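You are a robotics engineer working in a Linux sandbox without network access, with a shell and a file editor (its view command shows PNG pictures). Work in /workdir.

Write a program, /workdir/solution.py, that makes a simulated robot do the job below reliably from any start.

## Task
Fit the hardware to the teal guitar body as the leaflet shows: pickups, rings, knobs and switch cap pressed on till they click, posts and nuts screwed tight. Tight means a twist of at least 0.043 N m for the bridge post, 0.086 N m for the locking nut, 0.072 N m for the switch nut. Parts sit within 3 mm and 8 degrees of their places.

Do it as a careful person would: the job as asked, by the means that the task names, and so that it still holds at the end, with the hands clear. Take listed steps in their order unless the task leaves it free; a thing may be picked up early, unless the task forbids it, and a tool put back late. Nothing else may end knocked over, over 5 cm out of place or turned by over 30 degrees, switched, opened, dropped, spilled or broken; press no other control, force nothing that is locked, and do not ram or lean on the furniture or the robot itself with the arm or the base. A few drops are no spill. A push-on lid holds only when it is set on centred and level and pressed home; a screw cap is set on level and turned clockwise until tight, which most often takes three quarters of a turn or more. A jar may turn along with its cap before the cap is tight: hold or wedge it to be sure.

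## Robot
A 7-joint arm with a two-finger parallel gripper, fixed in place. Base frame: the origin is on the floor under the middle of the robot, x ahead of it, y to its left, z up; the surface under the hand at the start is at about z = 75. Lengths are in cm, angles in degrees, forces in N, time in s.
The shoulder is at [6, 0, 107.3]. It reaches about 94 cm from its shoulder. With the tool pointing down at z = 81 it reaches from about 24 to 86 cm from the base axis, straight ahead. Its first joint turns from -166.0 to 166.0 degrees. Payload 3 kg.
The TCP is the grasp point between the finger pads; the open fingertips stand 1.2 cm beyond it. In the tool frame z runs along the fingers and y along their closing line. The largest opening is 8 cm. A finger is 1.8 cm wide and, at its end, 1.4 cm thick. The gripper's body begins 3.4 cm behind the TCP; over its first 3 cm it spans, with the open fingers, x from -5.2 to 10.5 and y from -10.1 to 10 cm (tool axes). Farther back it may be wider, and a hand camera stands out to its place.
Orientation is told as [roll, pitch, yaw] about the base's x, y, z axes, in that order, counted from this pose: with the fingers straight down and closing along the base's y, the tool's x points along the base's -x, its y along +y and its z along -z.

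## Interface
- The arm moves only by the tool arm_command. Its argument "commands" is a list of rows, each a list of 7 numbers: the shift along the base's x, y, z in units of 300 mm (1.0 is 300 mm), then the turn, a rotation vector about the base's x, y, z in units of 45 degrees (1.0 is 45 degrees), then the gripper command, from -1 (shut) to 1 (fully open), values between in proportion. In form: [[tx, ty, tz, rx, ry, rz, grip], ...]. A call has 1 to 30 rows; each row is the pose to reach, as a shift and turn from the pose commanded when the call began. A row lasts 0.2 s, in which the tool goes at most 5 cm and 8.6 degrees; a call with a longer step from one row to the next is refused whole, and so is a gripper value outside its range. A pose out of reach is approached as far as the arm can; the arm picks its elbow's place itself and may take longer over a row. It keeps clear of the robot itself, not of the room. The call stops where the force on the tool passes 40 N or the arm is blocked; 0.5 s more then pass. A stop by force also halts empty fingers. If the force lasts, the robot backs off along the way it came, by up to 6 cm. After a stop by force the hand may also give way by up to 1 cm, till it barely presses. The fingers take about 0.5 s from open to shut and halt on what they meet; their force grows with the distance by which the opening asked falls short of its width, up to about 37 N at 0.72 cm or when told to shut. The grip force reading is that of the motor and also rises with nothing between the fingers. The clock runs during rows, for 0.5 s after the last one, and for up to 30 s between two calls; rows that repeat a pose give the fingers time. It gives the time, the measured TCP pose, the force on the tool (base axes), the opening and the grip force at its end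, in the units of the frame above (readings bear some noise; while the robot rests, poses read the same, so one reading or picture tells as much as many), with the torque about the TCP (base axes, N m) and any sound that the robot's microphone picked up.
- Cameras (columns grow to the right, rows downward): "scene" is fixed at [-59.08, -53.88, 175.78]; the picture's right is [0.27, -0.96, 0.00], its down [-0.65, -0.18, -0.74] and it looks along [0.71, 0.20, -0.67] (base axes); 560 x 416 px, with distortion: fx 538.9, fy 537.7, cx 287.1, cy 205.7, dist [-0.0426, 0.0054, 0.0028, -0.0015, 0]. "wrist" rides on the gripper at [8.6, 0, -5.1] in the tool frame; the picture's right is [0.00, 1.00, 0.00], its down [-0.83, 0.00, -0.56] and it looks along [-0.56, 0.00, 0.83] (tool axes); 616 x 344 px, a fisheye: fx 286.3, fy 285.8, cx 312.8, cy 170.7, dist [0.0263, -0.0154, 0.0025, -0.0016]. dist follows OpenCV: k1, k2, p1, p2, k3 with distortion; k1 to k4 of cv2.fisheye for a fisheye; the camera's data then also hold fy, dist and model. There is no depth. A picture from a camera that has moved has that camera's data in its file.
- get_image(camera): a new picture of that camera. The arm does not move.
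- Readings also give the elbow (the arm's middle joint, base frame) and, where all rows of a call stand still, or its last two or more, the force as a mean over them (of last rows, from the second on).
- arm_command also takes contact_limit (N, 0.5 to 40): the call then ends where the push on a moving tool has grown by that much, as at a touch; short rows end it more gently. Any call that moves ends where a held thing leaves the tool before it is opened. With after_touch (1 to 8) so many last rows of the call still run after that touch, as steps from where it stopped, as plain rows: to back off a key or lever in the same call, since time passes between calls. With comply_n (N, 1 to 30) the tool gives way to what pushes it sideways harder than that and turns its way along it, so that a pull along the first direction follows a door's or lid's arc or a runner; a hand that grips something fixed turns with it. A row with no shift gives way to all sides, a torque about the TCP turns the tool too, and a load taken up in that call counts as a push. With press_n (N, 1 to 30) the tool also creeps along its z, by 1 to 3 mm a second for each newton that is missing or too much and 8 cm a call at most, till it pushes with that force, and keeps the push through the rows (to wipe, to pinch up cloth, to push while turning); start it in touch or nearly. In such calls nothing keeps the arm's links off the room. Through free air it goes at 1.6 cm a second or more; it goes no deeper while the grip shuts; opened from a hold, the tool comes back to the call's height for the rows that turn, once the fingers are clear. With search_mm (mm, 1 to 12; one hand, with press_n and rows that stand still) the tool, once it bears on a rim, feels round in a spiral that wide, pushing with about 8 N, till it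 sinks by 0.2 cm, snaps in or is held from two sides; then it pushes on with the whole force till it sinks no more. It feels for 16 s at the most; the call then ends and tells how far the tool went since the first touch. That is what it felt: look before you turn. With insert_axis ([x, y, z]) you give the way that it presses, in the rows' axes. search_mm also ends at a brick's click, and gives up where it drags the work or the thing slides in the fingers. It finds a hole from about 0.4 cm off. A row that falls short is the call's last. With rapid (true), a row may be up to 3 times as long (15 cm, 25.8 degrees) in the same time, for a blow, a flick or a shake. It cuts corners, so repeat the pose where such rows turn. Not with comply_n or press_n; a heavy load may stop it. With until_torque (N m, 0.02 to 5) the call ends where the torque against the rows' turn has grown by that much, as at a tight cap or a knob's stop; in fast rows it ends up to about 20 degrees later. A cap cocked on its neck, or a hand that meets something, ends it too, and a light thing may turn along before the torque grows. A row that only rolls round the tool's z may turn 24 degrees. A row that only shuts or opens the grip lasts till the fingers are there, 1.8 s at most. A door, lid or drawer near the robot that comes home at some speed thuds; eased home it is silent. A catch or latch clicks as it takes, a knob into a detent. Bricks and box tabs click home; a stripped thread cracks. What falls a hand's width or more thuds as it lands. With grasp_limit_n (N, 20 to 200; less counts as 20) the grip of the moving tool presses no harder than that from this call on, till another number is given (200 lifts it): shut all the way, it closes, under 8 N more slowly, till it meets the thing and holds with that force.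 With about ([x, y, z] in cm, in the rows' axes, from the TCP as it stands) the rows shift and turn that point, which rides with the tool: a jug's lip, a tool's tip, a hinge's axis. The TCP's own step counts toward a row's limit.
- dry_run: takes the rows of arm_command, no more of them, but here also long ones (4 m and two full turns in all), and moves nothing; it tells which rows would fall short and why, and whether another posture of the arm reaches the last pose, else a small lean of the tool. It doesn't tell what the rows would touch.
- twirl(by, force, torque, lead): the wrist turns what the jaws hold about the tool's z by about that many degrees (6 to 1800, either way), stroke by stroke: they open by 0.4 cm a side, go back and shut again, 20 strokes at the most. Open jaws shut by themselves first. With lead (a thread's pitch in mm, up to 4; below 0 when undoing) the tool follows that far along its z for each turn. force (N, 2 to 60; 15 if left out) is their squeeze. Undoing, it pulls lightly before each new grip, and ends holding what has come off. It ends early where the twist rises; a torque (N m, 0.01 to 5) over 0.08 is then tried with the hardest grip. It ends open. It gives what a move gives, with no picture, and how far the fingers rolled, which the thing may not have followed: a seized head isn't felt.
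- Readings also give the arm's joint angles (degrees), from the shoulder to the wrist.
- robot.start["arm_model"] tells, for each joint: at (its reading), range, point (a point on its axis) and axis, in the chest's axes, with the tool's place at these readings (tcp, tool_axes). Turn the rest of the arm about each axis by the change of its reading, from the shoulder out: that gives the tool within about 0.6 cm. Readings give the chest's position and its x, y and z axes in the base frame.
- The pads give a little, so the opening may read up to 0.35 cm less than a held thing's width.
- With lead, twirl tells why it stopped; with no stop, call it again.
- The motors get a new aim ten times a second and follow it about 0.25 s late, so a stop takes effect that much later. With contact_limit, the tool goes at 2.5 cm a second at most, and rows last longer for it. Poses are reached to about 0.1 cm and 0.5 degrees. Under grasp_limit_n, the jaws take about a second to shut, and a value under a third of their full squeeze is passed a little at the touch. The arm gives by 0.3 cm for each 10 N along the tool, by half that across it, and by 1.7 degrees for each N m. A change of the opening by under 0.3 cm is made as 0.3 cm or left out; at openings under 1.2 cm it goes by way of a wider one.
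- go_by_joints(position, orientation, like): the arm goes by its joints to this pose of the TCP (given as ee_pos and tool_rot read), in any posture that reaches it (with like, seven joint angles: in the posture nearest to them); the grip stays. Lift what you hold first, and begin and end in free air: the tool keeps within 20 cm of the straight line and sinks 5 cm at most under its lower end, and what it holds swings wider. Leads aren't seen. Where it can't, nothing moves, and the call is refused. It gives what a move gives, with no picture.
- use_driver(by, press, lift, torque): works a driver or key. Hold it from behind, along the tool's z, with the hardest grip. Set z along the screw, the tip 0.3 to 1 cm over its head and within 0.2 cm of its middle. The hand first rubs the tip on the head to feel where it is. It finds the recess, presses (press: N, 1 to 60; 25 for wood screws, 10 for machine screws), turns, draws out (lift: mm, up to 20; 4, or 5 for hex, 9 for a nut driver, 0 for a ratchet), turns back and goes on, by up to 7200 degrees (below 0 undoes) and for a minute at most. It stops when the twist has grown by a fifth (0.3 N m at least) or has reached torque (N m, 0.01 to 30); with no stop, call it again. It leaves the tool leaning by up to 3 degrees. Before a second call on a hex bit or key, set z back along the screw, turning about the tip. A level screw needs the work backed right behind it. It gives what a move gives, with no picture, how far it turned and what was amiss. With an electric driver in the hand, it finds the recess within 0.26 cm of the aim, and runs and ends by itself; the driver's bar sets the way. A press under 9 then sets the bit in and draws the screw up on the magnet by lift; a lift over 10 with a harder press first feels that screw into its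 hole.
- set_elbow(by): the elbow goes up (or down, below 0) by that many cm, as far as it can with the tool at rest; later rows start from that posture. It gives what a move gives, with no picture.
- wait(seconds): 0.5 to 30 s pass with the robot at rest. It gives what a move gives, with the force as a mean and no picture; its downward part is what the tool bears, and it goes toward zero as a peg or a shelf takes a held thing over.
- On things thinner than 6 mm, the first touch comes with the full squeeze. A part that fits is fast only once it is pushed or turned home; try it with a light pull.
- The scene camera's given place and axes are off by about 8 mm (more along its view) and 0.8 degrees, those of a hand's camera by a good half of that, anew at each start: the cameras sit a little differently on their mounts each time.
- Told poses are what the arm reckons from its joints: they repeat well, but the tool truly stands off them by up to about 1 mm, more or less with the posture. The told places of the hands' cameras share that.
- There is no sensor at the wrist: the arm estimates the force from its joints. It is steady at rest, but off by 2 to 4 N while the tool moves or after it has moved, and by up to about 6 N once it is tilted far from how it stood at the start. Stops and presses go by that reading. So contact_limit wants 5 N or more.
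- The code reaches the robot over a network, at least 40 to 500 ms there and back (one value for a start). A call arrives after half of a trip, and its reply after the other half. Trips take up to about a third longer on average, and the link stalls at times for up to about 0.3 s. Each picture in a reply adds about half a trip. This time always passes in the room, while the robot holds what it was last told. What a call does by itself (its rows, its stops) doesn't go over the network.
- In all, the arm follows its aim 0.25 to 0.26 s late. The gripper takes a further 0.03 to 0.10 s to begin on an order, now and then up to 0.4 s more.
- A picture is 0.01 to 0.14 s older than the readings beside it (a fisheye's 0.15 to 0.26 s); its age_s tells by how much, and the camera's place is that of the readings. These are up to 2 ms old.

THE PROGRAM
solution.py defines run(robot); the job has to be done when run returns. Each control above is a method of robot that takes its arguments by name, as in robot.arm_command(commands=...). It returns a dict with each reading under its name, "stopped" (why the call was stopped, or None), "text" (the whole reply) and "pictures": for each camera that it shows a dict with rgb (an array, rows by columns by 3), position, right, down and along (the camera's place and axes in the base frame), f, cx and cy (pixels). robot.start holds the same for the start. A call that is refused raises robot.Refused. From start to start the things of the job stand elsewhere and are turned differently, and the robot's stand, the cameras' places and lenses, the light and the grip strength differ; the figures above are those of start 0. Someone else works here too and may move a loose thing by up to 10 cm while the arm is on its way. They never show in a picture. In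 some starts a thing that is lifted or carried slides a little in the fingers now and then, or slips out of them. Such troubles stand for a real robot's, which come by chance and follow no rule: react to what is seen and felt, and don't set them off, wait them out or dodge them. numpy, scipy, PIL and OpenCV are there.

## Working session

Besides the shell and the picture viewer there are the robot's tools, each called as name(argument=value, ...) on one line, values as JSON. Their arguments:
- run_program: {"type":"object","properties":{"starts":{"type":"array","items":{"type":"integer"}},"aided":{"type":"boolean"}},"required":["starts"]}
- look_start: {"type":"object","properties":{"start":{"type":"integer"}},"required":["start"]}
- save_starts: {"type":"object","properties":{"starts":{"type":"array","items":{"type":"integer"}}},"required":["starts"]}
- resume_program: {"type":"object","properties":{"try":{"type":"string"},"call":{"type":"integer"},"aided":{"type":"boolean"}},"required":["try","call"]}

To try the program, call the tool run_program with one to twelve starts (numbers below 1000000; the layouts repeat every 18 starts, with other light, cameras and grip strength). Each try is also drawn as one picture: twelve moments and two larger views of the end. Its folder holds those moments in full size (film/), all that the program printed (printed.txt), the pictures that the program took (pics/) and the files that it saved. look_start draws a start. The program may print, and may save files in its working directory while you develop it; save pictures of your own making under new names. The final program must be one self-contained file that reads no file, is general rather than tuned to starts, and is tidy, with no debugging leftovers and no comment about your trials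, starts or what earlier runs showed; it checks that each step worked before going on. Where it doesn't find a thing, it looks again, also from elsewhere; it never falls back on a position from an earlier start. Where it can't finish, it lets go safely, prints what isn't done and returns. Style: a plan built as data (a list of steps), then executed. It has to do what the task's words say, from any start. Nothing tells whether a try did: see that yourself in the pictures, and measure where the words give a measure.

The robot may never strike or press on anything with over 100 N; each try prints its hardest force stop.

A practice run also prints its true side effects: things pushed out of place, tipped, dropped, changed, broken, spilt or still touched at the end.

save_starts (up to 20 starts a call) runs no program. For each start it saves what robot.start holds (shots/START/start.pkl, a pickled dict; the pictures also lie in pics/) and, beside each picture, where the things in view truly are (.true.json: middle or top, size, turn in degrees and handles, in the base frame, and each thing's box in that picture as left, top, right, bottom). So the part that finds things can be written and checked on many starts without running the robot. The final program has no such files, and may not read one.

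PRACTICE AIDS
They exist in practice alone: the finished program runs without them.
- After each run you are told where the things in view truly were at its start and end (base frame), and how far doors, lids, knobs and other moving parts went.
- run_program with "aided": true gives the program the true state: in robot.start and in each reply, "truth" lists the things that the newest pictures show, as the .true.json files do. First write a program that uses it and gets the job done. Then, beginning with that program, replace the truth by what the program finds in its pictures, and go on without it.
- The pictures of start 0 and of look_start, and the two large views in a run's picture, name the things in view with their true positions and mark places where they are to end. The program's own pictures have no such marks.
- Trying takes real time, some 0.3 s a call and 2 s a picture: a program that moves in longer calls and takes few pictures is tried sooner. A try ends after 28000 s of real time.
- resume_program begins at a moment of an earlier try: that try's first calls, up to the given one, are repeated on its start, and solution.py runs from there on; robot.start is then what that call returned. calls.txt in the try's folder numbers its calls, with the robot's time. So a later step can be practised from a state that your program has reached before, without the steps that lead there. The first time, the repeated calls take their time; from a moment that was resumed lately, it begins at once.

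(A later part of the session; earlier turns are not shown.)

run_program(starts=[1008,1009,1010,1012,1013,1015,1016,1018,1019,1021,1022,1025])

```text
start 1008: the program ran to its end; ended at 2386 s after 917 calls; force stops 5, the hardest at 44 N; side effects: none; picture: runs/030_start1008/film.png
truly, at the start (base frame, cm): teal guitar body middle [39.0, -21.2, 78.2], turned -135.0 degrees; tailpiece middle [16.7, -59.1, 76.7], turned -172.0 degrees; bridge middle [19.5, -52.0, 76.8], turned -129.0 degrees; switch plate middle [60.5, 11.0, 77.2], turned -135.0 degrees; bridge post middle [15.0, -43.2, 77.1], turned 142.0 degrees; bridge post middle [25.5, -48.1, 77.1], turned 58.0 degrees; locking nut middle [2.2, -40.3, 76.7], turned 19.0 degrees; locking nut middle [6.5, -36.8, 76.7], turned -35.0 degrees; chrome pickup middle [68.8, -13.5, 77.1], turned -169.0 degrees; black pickup middle [75.0, -6.8, 77.2], turned -121.0 degrees; pickup ring middle [56.2, -0.3, 76.5], turned -16.0 degrees; pickup ring middle [70.2, 8.0, 76.3], turned -56.0 degrees; switch nut middle [66.1, 14.0, 75.4], turned 113.0 degrees; control knob middle [19.1, -41.0, 76.8], turned -28.0 degrees; control knob middle [3.5, -45.9, 76.8], turned -157.0 degrees; control knob middle [14.2, -30.1, 75.7], turned 43.0 degrees
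truly, at the end (base frame, cm): teal guitar body middle [37.8, -20.6, 78.2], turned -138.0 degrees; tailpiece middle [30.6, -27.1, 80.1], turned -138.0 degrees; bridge middle [34.1, -23.9, 80.9], turned -138.0 degrees; switch plate middle [53.7, -17.6, 79.3], turned 165.0 degrees; bridge post middle [36.6, -26.6, 80.3], turned -161.0 degrees; bridge post middle [31.7, -21.1, 80.3], turned 92.0 degrees; locking nut middle [27.8, -24.0, 81.3], turned 51.0 degrees; locking nut middle [33.3, -30.1, 81.3], turned -21.0 degrees; chrome pickup middle [45.0, -14.1, 79.3], turned -139.0 degrees; black pickup middle [37.7, -20.7, 79.3], turned -138.0 degrees; pickup ring middle [45.0, -14.1, 79.6], turned -138.0 degrees; pickup ring middle [37.7, -20.7, 79.6], turned -138.0 degrees; switch nut middle [53.7, -17.6, 79.7], turned 35.0 degrees; switch cap middle [53.7, -17.6, 81.5], turned -125.0 degrees; control knob middle [22.4, -20.4, 80.1], turned -4.0 degrees; control knob middle [26.7, -17.4, 80.1], turned -111.0 degrees
fitted: bridge post
fitted: bridge post
fitted: tailpiece
fitted: locking nut
  trouble: the force on the tool passed its limit at 44 N (the readings are from after the stop); the commanded pose is now the measured one
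fitted: locking nut
fitted: bridge
fitted: chrome pickup
fitted: black pickup
fitted: pickup ring
fitted: pickup ring
fitted: switch plate
fitted: switch nut
fitted: switch cap
fitted: knob
fitted: knob
fitted: knob

start 1009: the program ran to its end; ended at 2136 s after 718 calls; force stops 0; side effects: none; picture: runs/030_start1009/film.png
truly, at the start (base frame, cm): teal guitar body middle [62.6, 7.5, 78.2], turned -90.0 degrees; tailpiece middle [75.7, -33.4, 76.7], turned -82.0 degrees; bridge middle [69.7, -29.5, 76.8], turned -91.0 degrees; switch plate middle [55.1, 46.0, 77.2], turned -87.0 degrees; bridge post middle [69.8, -19.5, 75.9], turned -144.0 degrees; bridge post middle [76.3, -22.4, 77.1], turned 0.0 degrees; locking nut middle [59.9, -17.0, 75.6], turned 53.0 degrees; locking nut middle [53.1, -29.1, 76.7], turned 69.0 degrees; chrome pickup middle [73.3, 38.3, 77.2], turned -87.0 degrees; black pickup middle [77.3, 47.5, 77.2], turned -32.0 degrees; pickup ring middle [60.3, 41.3, 76.5], turned 126.0 degrees; pickup ring middle [54.8, 50.2, 76.4], turned 78.0 degrees; switch nut middle [54.1, 33.4, 76.5], turned -16.0 degrees; switch cap middle [73.9, 30.9, 75.5], turned -144.0 degrees; control knob middle [49.7, -20.8, 76.8], turned -70.0 degrees; control knob middle [59.4, -26.1, 76.8], turned 50.0 degrees
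truly, at the end (base frame, cm): teal guitar body middle [62.4, 7.2, 78.2], turned -90.0 degrees; tailpiece middle [62.4, -2.5, 80.1], turned -90.0 degrees; bridge middle [62.4, 2.3, 80.9], turned -90.0 degrees; switch plate middle [71.0, 21.0, 79.3], turned -130.0 degrees; bridge post middle [58.7, 2.3, 80.3], turned -174.0 degrees; bridge post middle [66.1, 2.3, 80.3], turned 17.0 degrees; locking nut middle [58.3, -2.5, 81.3], turned 99.0 degrees; locking nut middle [66.5, -2.5, 81.3], turned 89.0 degrees; chrome pickup middle [62.5, 16.9, 79.3], turned -90.0 degrees; black pickup middle [62.4, 7.1, 79.3], turned 89.0 degrees; pickup ring middle [62.5, 16.9, 79.6], turned 90.0 degrees; pickup ring middle [62.4, 7.1, 79.6], turned 90.0 degrees; switch nut middle [70.9, 21.0, 79.7], turned -59.0 degrees; switch cap middle [70.9, 21.0, 81.5], turned 116.0 degrees; control knob middle [54.7, -8.6, 80.1], turned -45.0 degrees; control knob middle [51.9, -4.0, 80.1], turned 75.0 degrees
fitted: bridge post
fitted: bridge post
fitted: tailpiece
fitted: locking nut
fitted: locking nut
fitted: bridge
fitted: chrome pickup
fitted: black pickup
fitted: pickup ring
fitted: pickup ring
fitted: switch plate
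fitted: switch nut
fitted: switch cap
fitted: knob
fitted: knob
fitted: knob

start 1010: the program ran to its end; ended at 2441 s after 942 calls; force stops 1, the hardest at 40 N; side effects: none; picture: runs/030_start1010/film.png
truly, at the start (base frame, cm): teal guitar body middle [31.8, 42.5, 78.2], turned -45.0 degrees; tailpiece middle [64.0, 18.9, 76.7], turned 146.0 degrees; bridge middle [62.1, 24.2, 76.8], turned -45.0 degrees; switch plate middle [-0.2, 64.1, 77.2], turned -44.0 degrees; bridge post middle [51.7, 19.9, 77.1], turned -58.0 degrees; bridge post middle [71.3, 26.8, 75.7], turned 144.0 degrees; locking nut middle [44.7, 17.4, 76.7], turned -75.0 degrees; locking nut middle [46.1, 5.7, 75.6], turned 152.0 degrees; chrome pickup middle [22.7, 70.6, 77.2], turned -143.0 degrees; black pickup middle [13.8, 62.1, 77.2], turned -118.0 degrees; pickup ring middle [-5.8, 62.4, 76.1], turned 30.0 degrees; pickup ring middle [1.9, 72.6, 76.3], turned -78.0 degrees; switch nut middle [3.5, 50.9, 75.3], turned 6.0 degrees; switch cap middle [11.8, 78.2, 76.7], turned 32.0 degrees; control knob middle [47.0, 23.1, 76.3], turned -124.0 degrees; control knob middle [56.4, 9.8, 76.8], turned -54.0 degrees
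truly, at the end (base frame, cm): teal guitar body middle [31.4, 42.4, 78.2], turned -46.0 degrees; tailpiece middle [38.1, 35.4, 80.1], turned 133.0 degrees; bridge middle [34.9, 38.8, 80.9], turned -47.0 degrees; switch plate middle [28.0, 58.2, 79.3], turned -95.0 degrees; bridge post middle [37.5, 41.4, 80.3], turned -32.0 degrees; bridge post middle [32.1, 36.3, 80.3], turned 113.0 degrees; locking nut middle [41.1, 38.2, 81.3], turned -75.0 degrees; locking nut middle [35.2, 32.6, 81.3], turned 160.0 degrees; chrome pickup middle [24.8, 49.5, 79.3], turned 133.0 degrees; black pickup middle [31.5, 42.4, 79.3], turned 133.0 degrees; pickup ring middle [31.5, 42.4, 79.6], turned -47.0 degrees; pickup ring middle [24.8, 49.5, 79.6], turned -47.0 degrees; switch nut middle [28.0, 58.3, 79.7], turned -3.0 degrees; switch cap middle [28.0, 58.3, 81.5], turned -31.0 degrees; control knob middle [36.9, 25.7, 80.1], turned -123.0 degrees; control knob middle [28.5, 31.3, 80.1], turned -23.0 degrees
fitted: bridge post
fitted: bridge post
fitted: tailpiece
fitted: locking nut
fitted: locking nut
fitted: bridge
fitted: chrome pickup
fitted: black pickup
fitted: pickup ring
fitted: pickup ring
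fitted: switch plate
fitted: switch nut
fitted: switch cap
fitted: knob
fitted: knob
fitted: knob

start 1012: the program ran to its end; ended at 2623 s after 1054 calls; force stops 1, the hardest at 40 N; side effects: none; picture: runs/030_start1012/film.png
truly, at the start (base frame, cm): teal guitar body middle [52.6, 7.5, 78.2], turned -90.0 degrees; tailpiece middle [50.5, -35.1, 76.6], turned 4.0 degrees; bridge middle [53.9, -18.9, 76.8], turned -120.0 degrees; switch plate middle [44.0, 45.9, 77.2], turned -96.0 degrees; bridge post middle [38.7, -22.4, 76.0], turned -2.0 degrees; bridge post middle [39.0, -29.2, 76.0], turned 58.0 degrees; locking nut middle [45.8, -32.9, 76.7], turned 87.0 degrees; locking nut middle [70.7, -22.4, 75.6], turned 51.0 degrees; chrome pickup middle [61.2, 33.9, 77.2], turned 25.0 degrees; black pickup middle [57.7, 47.0, 77.2], turned -147.0 degrees; pickup ring middle [51.2, 36.4, 76.5], turned -96.0 degrees; pickup ring middle [45.5, 46.6, 76.5], turned 102.0 degrees; switch nut middle [36.2, 46.0, 75.4], turned 88.0 degrees; switch cap middle [41.1, 32.9, 75.5], turned -88.0 degrees; control knob middle [61.9, -22.8, 76.8], turned 11.0 degrees; control knob middle [57.1, -35.5, 76.2], turned 4.0 degrees
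truly, at the end (base frame, cm): teal guitar body middle [52.3, 7.5, 78.2], turned -90.0 degrees; tailpiece middle [52.3, -2.2, 80.1], turned -90.0 degrees; bridge middle [52.4, 2.5, 80.9], turned -90.0 degrees; switch plate middle [60.8, 21.4, 79.3], turned -142.0 degrees; bridge post middle [56.1, 2.6, 80.3], turned 45.0 degrees; bridge post middle [48.7, 2.6, 80.3], turned 101.0 degrees; locking nut middle [56.4, -2.3, 81.3], turned 98.0 degrees; locking nut middle [48.2, -2.2, 81.3], turned 123.0 degrees; chrome pickup middle [52.4, 17.2, 79.3], turned -91.0 degrees; black pickup middle [52.4, 7.4, 79.3], turned 90.0 degrees; pickup ring middle [52.4, 17.2, 79.6], turned -90.0 degrees; pickup ring middle [52.4, 7.4, 79.6], turned 90.0 degrees; switch nut middle [60.9, 21.3, 79.7], turned 90.0 degrees; switch cap middle [60.9, 21.3, 81.5], turned 172.0 degrees; control knob middle [42.5, 1.4, 80.1], turned -12.0 degrees; control knob middle [41.9, -3.8, 80.1], turned -105.0 degrees
fitted: bridge post
fitted: bridge post
fitted: tailpiece
  trouble: the locking nut was not between the fingers as expected
fitted: locking nut
  trouble: the locking nut was not between the fingers as expected
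  trouble: the locking nut was not between the fingers as expected
  trouble: the locking nut was not between the fingers as expected
  trouble: the locking nut was not between the fingers as expected
  trouble: the locking nut was not between the fingers as expected
  trouble: the locking nut was not between the fingers as expected
  trouble: the locking nut was not between the fingers as expected
fitted: locking nut
fitted: bridge
fitted: chrome pickup
fitted: black pickup
fitted: pickup ring
fitted: pickup ring
fitted: switch plate
fitted: switch nut
fitted: switch cap
fitted: knob
fitted: knob
fitted: knob

start 1013: the program ran to its end; ended at 2075 s after 715 calls; force stops 2, the hardest at 40 N; side effects: none; picture: runs/030_start1013/film.png
truly, at the start (base frame, cm): teal guitar body middle [42.6, 12.5, 78.2], turned -90.0 degrees; tailpiece middle [31.2, -18.3, 76.7], turned -31.0 degrees; bridge middle [51.0, -21.8, 76.8], turned -90.0 degrees; switch plate middle [34.9, 50.3, 77.2], turned -89.0 degrees; bridge post middle [57.4, -15.6, 77.1], turned -113.0 degrees; bridge post middle [46.8, -28.3, 77.1], turned -157.0 degrees; locking nut middle [41.1, -28.7, 76.7], turned 101.0 degrees; locking nut middle [39.2, -11.5, 75.6], turned 56.0 degrees; chrome pickup middle [54.0, 40.0, 77.2], turned 125.0 degrees; black pickup middle [54.7, 53.4, 77.2], turned 103.0 degrees; pickup ring middle [44.5, 39.8, 76.5], turned -178.0 degrees; pickup ring middle [40.3, 53.5, 76.5], turned -10.0 degrees; switch nut middle [33.5, 40.8, 76.5], turned 151.0 degrees; switch cap middle [33.6, 55.3, 75.5], turned 89.0 degrees; control knob middle [53.6, -25.1, 76.8], turned 98.0 degrees; control knob middle [51.2, -17.8, 76.8], turned 50.0 degrees
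truly, at the end (base frame, cm): teal guitar body middle [42.3, 12.1, 78.2], turned -91.0 degrees; tailpiece middle [42.3, 2.4, 80.1], turned 90.0 degrees; bridge middle [42.3, 7.2, 80.9], turned -91.0 degrees; switch plate middle [50.9, 26.0, 79.3], turned -150.0 degrees; bridge post middle [38.6, 7.3, 80.3], turned -96.0 degrees; bridge post middle [46.0, 7.2, 80.3], turned -117.0 degrees; locking nut middle [46.4, 2.4, 81.3], turned 112.0 degrees; locking nut middle [38.2, 2.5, 81.3], turned -46.0 degrees; chrome pickup middle [42.5, 21.8, 79.3], turned 89.0 degrees; black pickup middle [42.4, 12.0, 79.3], turned 89.0 degrees; pickup ring middle [42.4, 12.0, 79.6], turned 90.0 degrees; pickup ring middle [42.5, 21.8, 79.6], turned -91.0 degrees; switch nut middle [50.9, 25.9, 79.7], turned 135.0 degrees; switch cap middle [50.9, 25.9, 81.5], turned -93.0 degrees; control knob middle [31.8, 0.9, 80.1], turned 126.0 degrees; control knob middle [32.5, 6.1, 80.1], turned 25.0 degrees
fitted: bridge post
fitted: bridge post
fitted: tailpiece
  trouble: the locking nut was not between the fingers as expected
fitted: locking nut
fitted: locking nut
fitted: bridge
fitted: chrome pickup
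fitted: black pickup
fitted: pickup ring
fitted: pickup ring
fitted: switch plate
fitted: switch nut
fitted: switch cap
fitted: knob
fitted: knob
fitted: knob

start 1015: the program ran to its end; ended at 2717 s after 944 calls; force stops 0; side effects: none; picture: runs/030_start1015/film.png
truly, at the start (base frame, cm): teal guitar body middle [52.6, 12.5, 78.2], turned -90.0 degrees; tailpiece middle [63.8, -26.1, 76.7], turned -91.0 degrees; bridge middle [68.2, -16.8, 76.8], turned -177.0 degrees; switch plate middle [44.2, 48.1, 77.2], turned -86.0 degrees; bridge post middle [51.8, -15.0, 77.1], turned 75.0 degrees; bridge post middle [40.4, -16.8, 75.7], turned -50.0 degrees; locking nut middle [38.6, -29.5, 75.6], turned 113.0 degrees; locking nut middle [44.7, -12.9, 76.7], turned 179.0 degrees; chrome pickup middle [68.0, 40.4, 77.1], turned 144.0 degrees; black pickup middle [62.8, 54.7, 76.7], turned 96.0 degrees; pickup ring middle [52.9, 40.0, 76.5], turned -86.0 degrees; pickup ring middle [52.3, 48.3, 76.5], turned -86.0 degrees; switch nut middle [39.2, 49.0, 76.5], turned -22.0 degrees; switch cap middle [40.3, 40.2, 76.7], turned 49.0 degrees; control knob middle [58.8, -13.2, 76.8], turned -133.0 degrees; control knob middle [50.1, -24.5, 76.8], turned 83.0 degrees
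truly, at the end (base frame, cm): teal guitar body middle [52.4, 12.3, 78.2], turned -90.0 degrees; tailpiece middle [52.5, 2.5, 80.1], turned -90.0 degrees; bridge middle [52.5, 7.3, 80.9], turned -90.0 degrees; switch plate middle [60.9, 26.2, 79.3], turned -137.0 degrees; bridge post middle [56.2, 7.3, 80.3], turned 95.0 degrees; bridge post middle [48.8, 7.4, 80.3], turned 105.0 degrees; locking nut middle [48.4, 2.6, 81.3], turned 56.0 degrees; locking nut middle [56.6, 2.5, 81.3], turned -176.0 degrees; chrome pickup middle [52.5, 22.0, 79.3], turned 90.0 degrees; black pickup middle [52.5, 12.2, 79.3], turned 90.0 degrees; pickup ring middle [52.5, 12.2, 79.6], turned -90.0 degrees; pickup ring middle [52.5, 22.0, 79.6], turned -90.0 degrees; switch nut middle [60.9, 26.1, 79.7], turned -80.0 degrees; switch cap middle [60.9, 26.1, 81.5], turned 134.0 degrees; control knob middle [42.7, 6.2, 80.1], turned -119.0 degrees; control knob middle [42.1, 1.0, 80.1], turned 93.0 degrees
fitted: bridge post
fitted: bridge post
fitted: tailpiece
fitted: locking nut
  trouble: the held thing left the tool; the commanded pose is now the measured one
fitted: locking nut
fitted: bridge
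  trouble: stopped in row 2: the held thing left the tool; the commanded pose is now the measured one
fitted: chrome pickup
  trouble: the black pickup was not between the fingers as expected
fitted: black pickup
fitted: pickup ring
fitted: pickup ring
fitted: switch plate
fitted: switch nut
fitted: switch cap
fitted: knob
  trouble: the held thing left the tool; the commanded pose is now the measured one
fitted: knob
fitted: knob

start 1016: the program ran to its end; ended at 2179 s after 787 calls; force stops 3, the hardest at 44 N; side effects: none; picture: runs/030_start1016/film.png
truly, at the start (base frame, cm): teal guitar body middle [42.6, -2.5, 78.2], turned -90.0 degrees; tailpiece middle [57.8, -45.2, 75.5], turned 111.0 degrees; bridge middle [34.8, -36.8, 76.8], turned -112.0 degrees; switch plate middle [31.7, 35.3, 77.2], turned -79.0 degrees; bridge post middle [44.3, -32.1, 77.1], turned 155.0 degrees; bridge post middle [40.1, -28.3, 77.1], turned -20.0 degrees; locking nut middle [32.3, -45.5, 75.6], turned 66.0 degrees; locking nut middle [45.9, -26.4, 75.8], turned -178.0 degrees; chrome pickup middle [56.2, 31.1, 77.1], turned 163.0 degrees; black pickup middle [49.1, 38.5, 77.2], turned -79.0 degrees; pickup ring middle [41.3, 28.4, 76.5], turned -79.0 degrees; pickup ring middle [39.7, 36.6, 76.5], turned -79.0 degrees; switch nut middle [28.9, 31.7, 76.5], turned -112.0 degrees; switch cap middle [48.1, 29.4, 76.7], turned 16.0 degrees; control knob middle [44.8, -44.0, 76.8], turned 56.0 degrees; control knob middle [49.2, -33.0, 76.8], turned 171.0 degrees
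truly, at the end (base frame, cm): teal guitar body middle [41.2, -2.2, 78.2], turned -94.0 degrees; tailpiece middle [40.6, -12.0, 80.1], turned 86.0 degrees; bridge middle [40.9, -7.2, 80.9], turned -94.0 degrees; switch plate middle [50.5, 11.1, 79.3], turned -137.0 degrees; bridge post middle [37.2, -6.9, 80.3], turned 166.0 degrees; bridge post middle [44.6, -7.4, 80.3], turned 18.0 degrees; locking nut middle [44.7, -12.2, 81.3], turned 142.0 degrees; locking nut middle [36.5, -11.7, 81.3], turned 179.0 degrees; chrome pickup middle [41.8, 7.4, 79.3], turned 86.0 degrees; black pickup middle [41.2, -2.4, 79.3], turned -94.0 degrees; pickup ring middle [41.2, -2.4, 79.6], turned -94.0 degrees; pickup ring middle [41.8, 7.4, 79.6], turned -94.0 degrees; switch nut middle [50.5, 11.1, 79.7], turned -172.0 degrees; switch cap middle [50.5, 11.1, 81.5], turned -108.0 degrees; control knob middle [32.7, -17.7, 80.1], turned 102.0 degrees; control knob middle [31.1, -7.8, 80.1], turned -155.0 degrees
fitted: bridge post
fitted: bridge post
fitted: tailpiece
fitted: locking nut
  trouble: the force on the tool passed its limit at 44 N (the readings are from after the stop); the commanded pose is now the measured one
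  trouble: the force on the tool passed its limit at 42 N (the readings are from after the stop); the commanded pose is now the measured one
fitted: locking nut
fitted: bridge
fitted: chrome pickup
fitted: black pickup
fitted: pickup ring
fitted: pickup ring
fitted: switch plate
fitted: switch nut
fitted: switch cap
fitted: knob
fitted: knob
fitted: knob

start 1018: the program ran to its end; ended at 3012 s after 1305 calls; force stops 0; side effects: axe knob on the floor; picture: runs/030_start1018/film.png
truly, at the start (base frame, cm): teal guitar body middle [47.6, 12.5, 78.2], turned -90.0 degrees; tailpiece middle [47.7, -11.2, 75.5], turned 92.0 degrees; bridge middle [40.3, -29.7, 76.7], turned 151.0 degrees; switch plate middle [45.9, 52.0, 77.2], turned -100.0 degrees; bridge post middle [63.5, -13.2, 76.0], turned -46.0 degrees; bridge post middle [33.4, -16.1, 76.0], turned 130.0 degrees; locking nut middle [56.0, -15.9, 76.7], turned 10.0 degrees; locking nut middle [38.8, -15.2, 76.7], turned -106.0 degrees; chrome pickup middle [39.6, 54.8, 76.8], turned -10.0 degrees; black pickup middle [63.5, 53.4, 77.0], turned 108.0 degrees; pickup ring middle [62.4, 41.3, 76.5], turned -100.0 degrees; pickup ring middle [52.6, 54.4, 76.5], turned -170.0 degrees; switch nut middle [48.6, 39.1, 76.5], turned -1.0 degrees; switch cap middle [39.5, 43.8, 76.7], turned 119.0 degrees; control knob middle [40.7, -22.4, 76.8], turned -5.0 degrees; control knob middle [58.4, -30.2, 76.3], turned -108.0 degrees
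truly, at the end (base frame, cm): teal guitar body middle [47.1, 12.6, 78.2], turned -91.0 degrees; tailpiece middle [46.9, 2.9, 80.1], turned 89.0 degrees; bridge middle [47.1, 7.6, 80.9], turned -91.0 degrees; switch plate middle [55.7, 26.3, 79.3], turned -154.0 degrees; bridge post middle [50.8, 7.6, 80.3], turned -34.0 degrees; bridge post middle [43.4, 7.7, 80.3], turned 147.0 degrees; locking nut middle [51.1, 2.8, 81.3], turned -7.0 degrees; locking nut middle [42.9, 2.9, 81.3], turned -93.0 degrees; chrome pickup middle [47.3, 22.3, 79.3], turned -91.0 degrees; black pickup middle [47.1, 12.5, 79.3], turned 89.0 degrees; pickup ring middle [47.1, 12.5, 79.6], turned -91.0 degrees; pickup ring middle [47.3, 22.3, 79.6], turned 90.0 degrees; switch nut middle [55.7, 26.4, 79.7], turned -49.0 degrees; switch cap middle [55.7, 26.4, 81.5], turned 104.0 degrees; control knob middle [37.2, 6.6, 80.1], turned 4.0 degrees; control knob middle [33.4, -27.5, 76.2], turned -93.0 degrees
fitted: bridge post
fitted: bridge post
fitted: tailpiece
fitted: locking nut
fitted: locking nut
fitted: bridge
fitted: chrome pickup
  trouble: something is in the way where the black pickup is to lie
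  trouble: something is in the way where the black pickup is to lie
  trouble: something is in the way where the black pickup is to lie
  trouble: something is in the way where the black pickup is to lie
fitted: black pickup
fitted: pickup ring
fitted: pickup ring
fitted: switch plate
fitted: switch nut
fitted: switch cap
fitted: knob
  trouble: the held thing left the tool; the commanded pose is now the measured one
  trouble: the held thing left the tool; the commanded pose is now the measured one
  trouble: the knob is nowhere to be seen
  trouble: the knob is nowhere to be seen
  trouble: the knob is nowhere to be seen
  trouble: the knob is nowhere to be seen
  trouble: the knob is nowhere to be seen
  trouble: the knob is nowhere to be seen
  trouble: the knob is nowhere to be seen
  trouble: the knob is nowhere to be seen
Stopped, since the knob is nowhere to be seen. Not done: knob, knob.

start 1019: the program ran to its end; ended at 2068 s after 749 calls; force stops 1, the hardest at 40 N; side effects: none; picture: runs/030_start1019/film.png
truly, at the start (base frame, cm): teal guitar body middle [46.0, -28.3, 78.2], turned -135.0 degrees; tailpiece middle [24.5, -61.8, 76.7], turned -135.0 degrees; bridge middle [36.0, -50.5, 75.6], turned -108.0 degrees; switch plate middle [69.2, 7.0, 77.2], turned -126.0 degrees; bridge post middle [8.4, -48.1, 77.1], turned 88.0 degrees; bridge post middle [24.4, -43.5, 77.1], turned 124.0 degrees; locking nut middle [25.3, -68.1, 75.6], turned -81.0 degrees; locking nut middle [14.9, -53.8, 76.7], turned 81.0 degrees; chrome pickup middle [81.5, -13.2, 77.2], turned 29.0 degrees; black pickup middle [59.7, 4.9, 77.0], turned 67.0 degrees; pickup ring middle [73.8, -8.7, 76.5], turned -49.0 degrees; pickup ring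 middle [73.6, 2.4, 76.5], turned -127.0 degrees; switch nut middle [65.8, -7.2, 75.9], turned -47.0 degrees; control knob middle [20.7, -50.2, 76.8], turned 19.0 degrees; control knob middle [19.9, -41.9, 76.8], turned -58.0 degrees; control knob middle [12.3, -44.0, 76.8], turned -13.0 degrees
truly, at the end (base frame, cm): teal guitar body middle [46.2, -28.0, 78.2], turned -135.0 degrees; tailpiece middle [39.4, -34.9, 80.1], turned -135.0 degrees; bridge middle [42.8, -31.5, 80.9], turned -135.0 degrees; switch plate middle [62.0, -24.1, 79.3], turned -179.0 degrees; bridge post middle [45.4, -34.1, 80.3], turned 122.0 degrees; bridge post middle [40.2, -28.9, 80.3], turned 149.0 degrees; locking nut middle [36.5, -32.0, 81.3], turned -12.0 degrees; locking nut middle [42.3, -37.8, 81.3], turned 102.0 degrees; chrome pickup middle [53.1, -21.2, 79.3], turned 45.0 degrees; black pickup middle [46.2, -28.1, 79.3], turned -135.0 degrees; pickup ring middle [46.2, -28.1, 79.6], turned -136.0 degrees; pickup ring middle [53.1, -21.2, 79.6], turned -136.0 degrees; switch nut middle [62.0, -24.2, 79.7], turned -124.0 degrees; switch cap middle [62.0, -24.2, 81.5], turned -151.0 degrees; control knob middle [29.6, -33.9, 80.1], turned 47.0 degrees; control knob middle [35.0, -25.4, 80.1], turned -32.0 degrees
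fitted: bridge post
fitted: bridge post
fitted: tailpiece
fitted: locking nut
fitted: locking nut
  trouble: the held thing left the tool; the commanded pose is now the measured one
fitted: bridge
fitted: chrome pickup
fitted: black pickup
fitted: pickup ring
fitted: pickup ring
fitted: switch plate
  trouble: the held thing left the tool; the commanded pose is now the measured one
fitted: switch nut
fitted: switch cap
fitted: knob
fitted: knob
fitted: knob

start 1021: the program ran to its end; ended at 2308 s after 859 calls; force stops 1, the hardest at 40 N; side effects: none; picture: runs/030_start1021/film.png
truly, at the start (base frame, cm): teal guitar body middle [52.6, 17.5, 78.2], turned -90.0 degrees; tailpiece middle [61.0, -21.4, 76.7], turned -90.0 degrees; bridge middle [67.9, -5.0, 75.6], turned 92.0 degrees; switch plate middle [47.8, 57.3, 77.2], turned -97.0 degrees; bridge post middle [49.1, -6.9, 75.9], turned 28.0 degrees; bridge post middle [37.0, -20.5, 75.7], turned -130.0 degrees; locking nut middle [48.8, -25.3, 75.6], turned -153.0 degrees; locking nut middle [56.9, -6.7, 75.6], turned -5.0 degrees; chrome pickup middle [66.3, 46.8, 77.2], turned -43.0 degrees; black pickup middle [67.1, 59.6, 77.0], turned 57.0 degrees; pickup ring middle [55.4, 45.3, 76.5], turned -164.0 degrees; pickup ring middle [54.1, 58.1, 76.5], turned 160.0 degrees; switch nut middle [45.7, 42.4, 75.4], turned 68.0 degrees; switch cap middle [49.4, 49.9, 76.7], turned -75.0 degrees; control knob middle [53.3, -11.6, 76.8], turned -68.0 degrees; control knob middle [40.7, -7.9, 76.8], turned 44.0 degrees
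truly, at the end (base frame, cm): teal guitar body middle [52.2, 17.3, 78.2], turned -91.0 degrees; tailpiece middle [52.2, 7.6, 80.1], turned -91.0 degrees; bridge middle [52.2, 12.4, 80.9], turned -91.0 degrees; switch plate middle [60.8, 31.1, 79.3], turned -152.0 degrees; bridge post middle [55.9, 12.4, 80.3], turned 45.0 degrees; bridge post middle [48.5, 12.4, 80.3], turned 141.0 degrees; locking nut middle [56.3, 7.6, 81.3], turned -80.0 degrees; locking nut middle [48.1, 7.6, 81.3], turned 50.0 degrees; chrome pickup middle [52.4, 27.0, 79.3], turned -91.0 degrees; black pickup middle [52.3, 17.2, 79.3], turned 89.0 degrees; pickup ring middle [52.4, 27.0, 79.6], turned 89.0 degrees; pickup ring middle [52.3, 17.2, 79.6], turned 90.0 degrees; switch nut middle [60.8, 31.1, 79.7], turned -9.0 degrees; switch cap middle [60.8, 31.1, 81.5], turned 135.0 degrees; control knob middle [41.8, 6.1, 80.1], turned -54.0 degrees; control knob middle [42.4, 11.3, 80.1], turned 56.0 degrees
fitted: bridge post
fitted: bridge post
fitted: tailpiece
fitted: locking nut
  trouble: the locking nut was not between the fingers as expected
  trouble: the force on the tool passed its limit at 40 N (the readings are from after the stop); the commanded pose is now the measured one
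fitted: locking nut
fitted: bridge
fitted: chrome pickup
fitted: black pickup
fitted: pickup ring
fitted: pickup ring
fitted: switch plate
fitted: switch nut
fitted: switch cap
fitted: knob
fitted: knob
fitted: knob

start 1022: the program ran to its end; ended at 2059 s after 773 calls; force stops 2, the hardest at 40 N; side effects: none; picture: runs/030_start1022/film.png
truly, at the start (base frame, cm): teal guitar body middle [42.6, 7.5, 78.2], turned -90.0 degrees; tailpiece middle [29.3, -22.1, 76.7], turned -140.0 degrees; bridge middle [57.0, -33.2, 76.6], turned 146.0 degrees; switch plate middle [35.0, 45.5, 77.2], turned -90.0 degrees; bridge post middle [51.0, -18.7, 75.9], turned 14.0 degrees; bridge post middle [45.8, -32.9, 77.1], turned -179.0 degrees; locking nut middle [50.5, -35.4, 76.7], turned 58.0 degrees; locking nut middle [41.8, -34.2, 76.7], turned 170.0 degrees; chrome pickup middle [52.7, 36.8, 77.2], turned -90.0 degrees; black pickup middle [58.1, 43.2, 77.1], turned -107.0 degrees; pickup ring middle [43.1, 36.8, 76.5], turned -90.0 degrees; pickup ring middle [43.1, 45.2, 76.5], turned -90.0 degrees; switch nut middle [40.3, 50.3, 75.3], turned 89.0 degrees; switch cap middle [50.4, 43.7, 76.7], turned -83.0 degrees; control knob middle [40.9, -28.1, 76.8], turned 178.0 degrees; control knob middle [44.2, -18.7, 76.3], turned -110.0 degrees
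truly, at the end (base frame, cm): teal guitar body middle [41.9, 7.5, 78.2], turned -92.0 degrees; tailpiece middle [41.5, -2.2, 80.1], turned -92.0 degrees; bridge middle [41.8, 2.6, 80.9], turned 88.0 degrees; switch plate middle [50.8, 21.1, 79.3], turned -150.0 degrees; bridge post middle [38.1, 2.7, 80.3], turned 11.0 degrees; bridge post middle [45.5, 2.5, 80.3], turned -137.0 degrees; locking nut middle [45.7, -2.3, 81.3], turned 42.0 degrees; locking nut middle [37.5, -2.0, 81.3], turned -158.0 degrees; chrome pickup middle [42.2, 17.2, 79.3], turned -92.0 degrees; black pickup middle [41.9, 7.4, 79.3], turned 88.0 degrees; pickup ring middle [42.2, 17.2, 79.6], turned -92.0 degrees; pickup ring middle [41.9, 7.4, 79.6], turned -92.0 degrees; switch nut middle [50.8, 21.1, 79.7], turned -10.0 degrees; switch cap middle [50.8, 21.1, 81.5], turned 104.0 degrees; control knob middle [31.9, 1.7, 80.1], turned -145.0 degrees; control knob middle [33.8, -8.1, 80.1], turned 162.0 degrees
fitted: bridge post
fitted: bridge post
fitted: tailpiece
fitted: locking nut
fitted: locking nut
fitted: bridge
fitted: chrome pickup
fitted: black pickup
fitted: pickup ring
fitted: pickup ring
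fitted: switch plate
fitted: switch nut
fitted: switch cap
fitted: knob
fitted: knob
fitted: knob

start 1025: the program ran to its end; ended at 2481 s after 895 calls; force stops 0; side effects: none; picture: runs/030_start1025/film.png
truly, at the start (base frame, cm): teal guitar body middle [47.6, 12.5, 78.2], turned -90.0 degrees; tailpiece middle [56.6, -29.6, 76.3], turned 65.0 degrees; bridge middle [61.3, -20.6, 76.8], turned -97.0 degrees; switch plate middle [40.5, 50.4, 77.2], turned -92.0 degrees; bridge post middle [52.3, -22.9, 77.1], turned -36.0 degrees; bridge post middle [35.8, -28.0, 76.0], turned 53.0 degrees; locking nut middle [44.4, -20.5, 76.7], turned -43.0 degrees; locking nut middle [33.6, -15.7, 75.6], turned -40.0 degrees; chrome pickup middle [40.5, 36.5, 76.8], turned -95.0 degrees; black pickup middle [58.2, 49.5, 77.2], turned -92.0 degrees; pickup ring middle [50.1, 40.4, 76.5], turned 6.0 degrees; pickup ring middle [34.7, 45.2, 76.5], turned -115.0 degrees; switch nut middle [59.2, 54.2, 75.9], turned -20.0 degrees; switch cap middle [42.5, 45.4, 76.7], turned 3.0 degrees; control knob middle [39.4, -11.9, 76.3], turned -174.0 degrees; control knob middle [46.1, -15.0, 76.8], turned -116.0 degrees
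truly, at the end (base frame, cm): teal guitar body middle [47.1, 12.0, 78.2], turned -91.0 degrees; tailpiece middle [46.9, 2.3, 80.1], turned 88.0 degrees; bridge middle [47.1, 7.0, 80.9], turned -92.0 degrees; switch plate middle [56.0, 25.7, 79.3], turned -151.0 degrees; bridge post middle [50.8, 7.0, 80.3], turned -66.0 degrees; bridge post middle [43.4, 7.2, 80.3], turned 120.0 degrees; locking nut middle [51.1, 2.2, 81.3], turned -26.0 degrees; locking nut middle [42.9, 2.4, 81.3], turned -51.0 degrees; chrome pickup middle [47.4, 21.7, 79.3], turned 89.0 degrees; black pickup middle [47.2, 11.9, 79.3], turned -92.0 degrees; pickup ring middle [47.4, 21.7, 79.6], turned -91.0 degrees; pickup ring middle [47.2, 11.9, 79.6], turned -91.0 degrees; switch nut middle [55.9, 25.7, 79.7], turned 140.0 degrees; switch cap middle [55.9, 25.7, 81.5], turned -106.0 degrees; control knob middle [39.2, -3.7, 80.1], turned -106.0 degrees; control knob middle [37.2, 6.1, 80.1], turned -97.0 degrees
fitted: bridge post
fitted: bridge post
fitted: tailpiece
  trouble: the locking nut was not between the fingers as expected
fitted: locking nut
fitted: locking nut
fitted: bridge
fitted: chrome pickup
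fitted: black pickup
fitted: pickup ring
fitted: pickup ring
fitted: switch plate
fitted: switch nut
  trouble: the held thing left the tool; the commanded pose is now the measured one
fitted: switch cap
fitted: knob
fitted: knob
fitted: knob
```

```bash
cd /workdir; ls; ls runs | tail -30; wc -l solution.py src/*.py; diff solution.py final_v1.py && echo same
```

```text
__pycache__
build.sh
dev
exp
final_v1.py
lib.py
pics
runs
shots
solution.py
src
start0
028_start58
028_start59
028_start60
028_start61
028_start68
028_start80
029_start64
029_start65
029_start66
029_start67
029_start69
029_start70
029_start71
029_start72
029_start74
029_start77
029_start81
029_start86
030_start1008
030_start1009
030_start1010
030_start1012
030_start1013
030_start1015
030_start1016
030_start1018
030_start1019
030_start1021
030_start1022
030_start1025
  2093 solution.py
   103 src/10_geometry.py
    62 src/20_camera.py
   186 src/30_arm.py
   119 src/35_relief.py
   147 src/40_shapes.py
   133 src/50_body.py
    82 src/55_bench.py
   128 src/60_scene.py
   244 src/65_fit.py
   299 src/70_grasp.py
   216 src/75_eye.py
   134 src/80_hand.py
   209 src/85_fitting.py
    31 src/90_plan.py
  4186 total
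same
```

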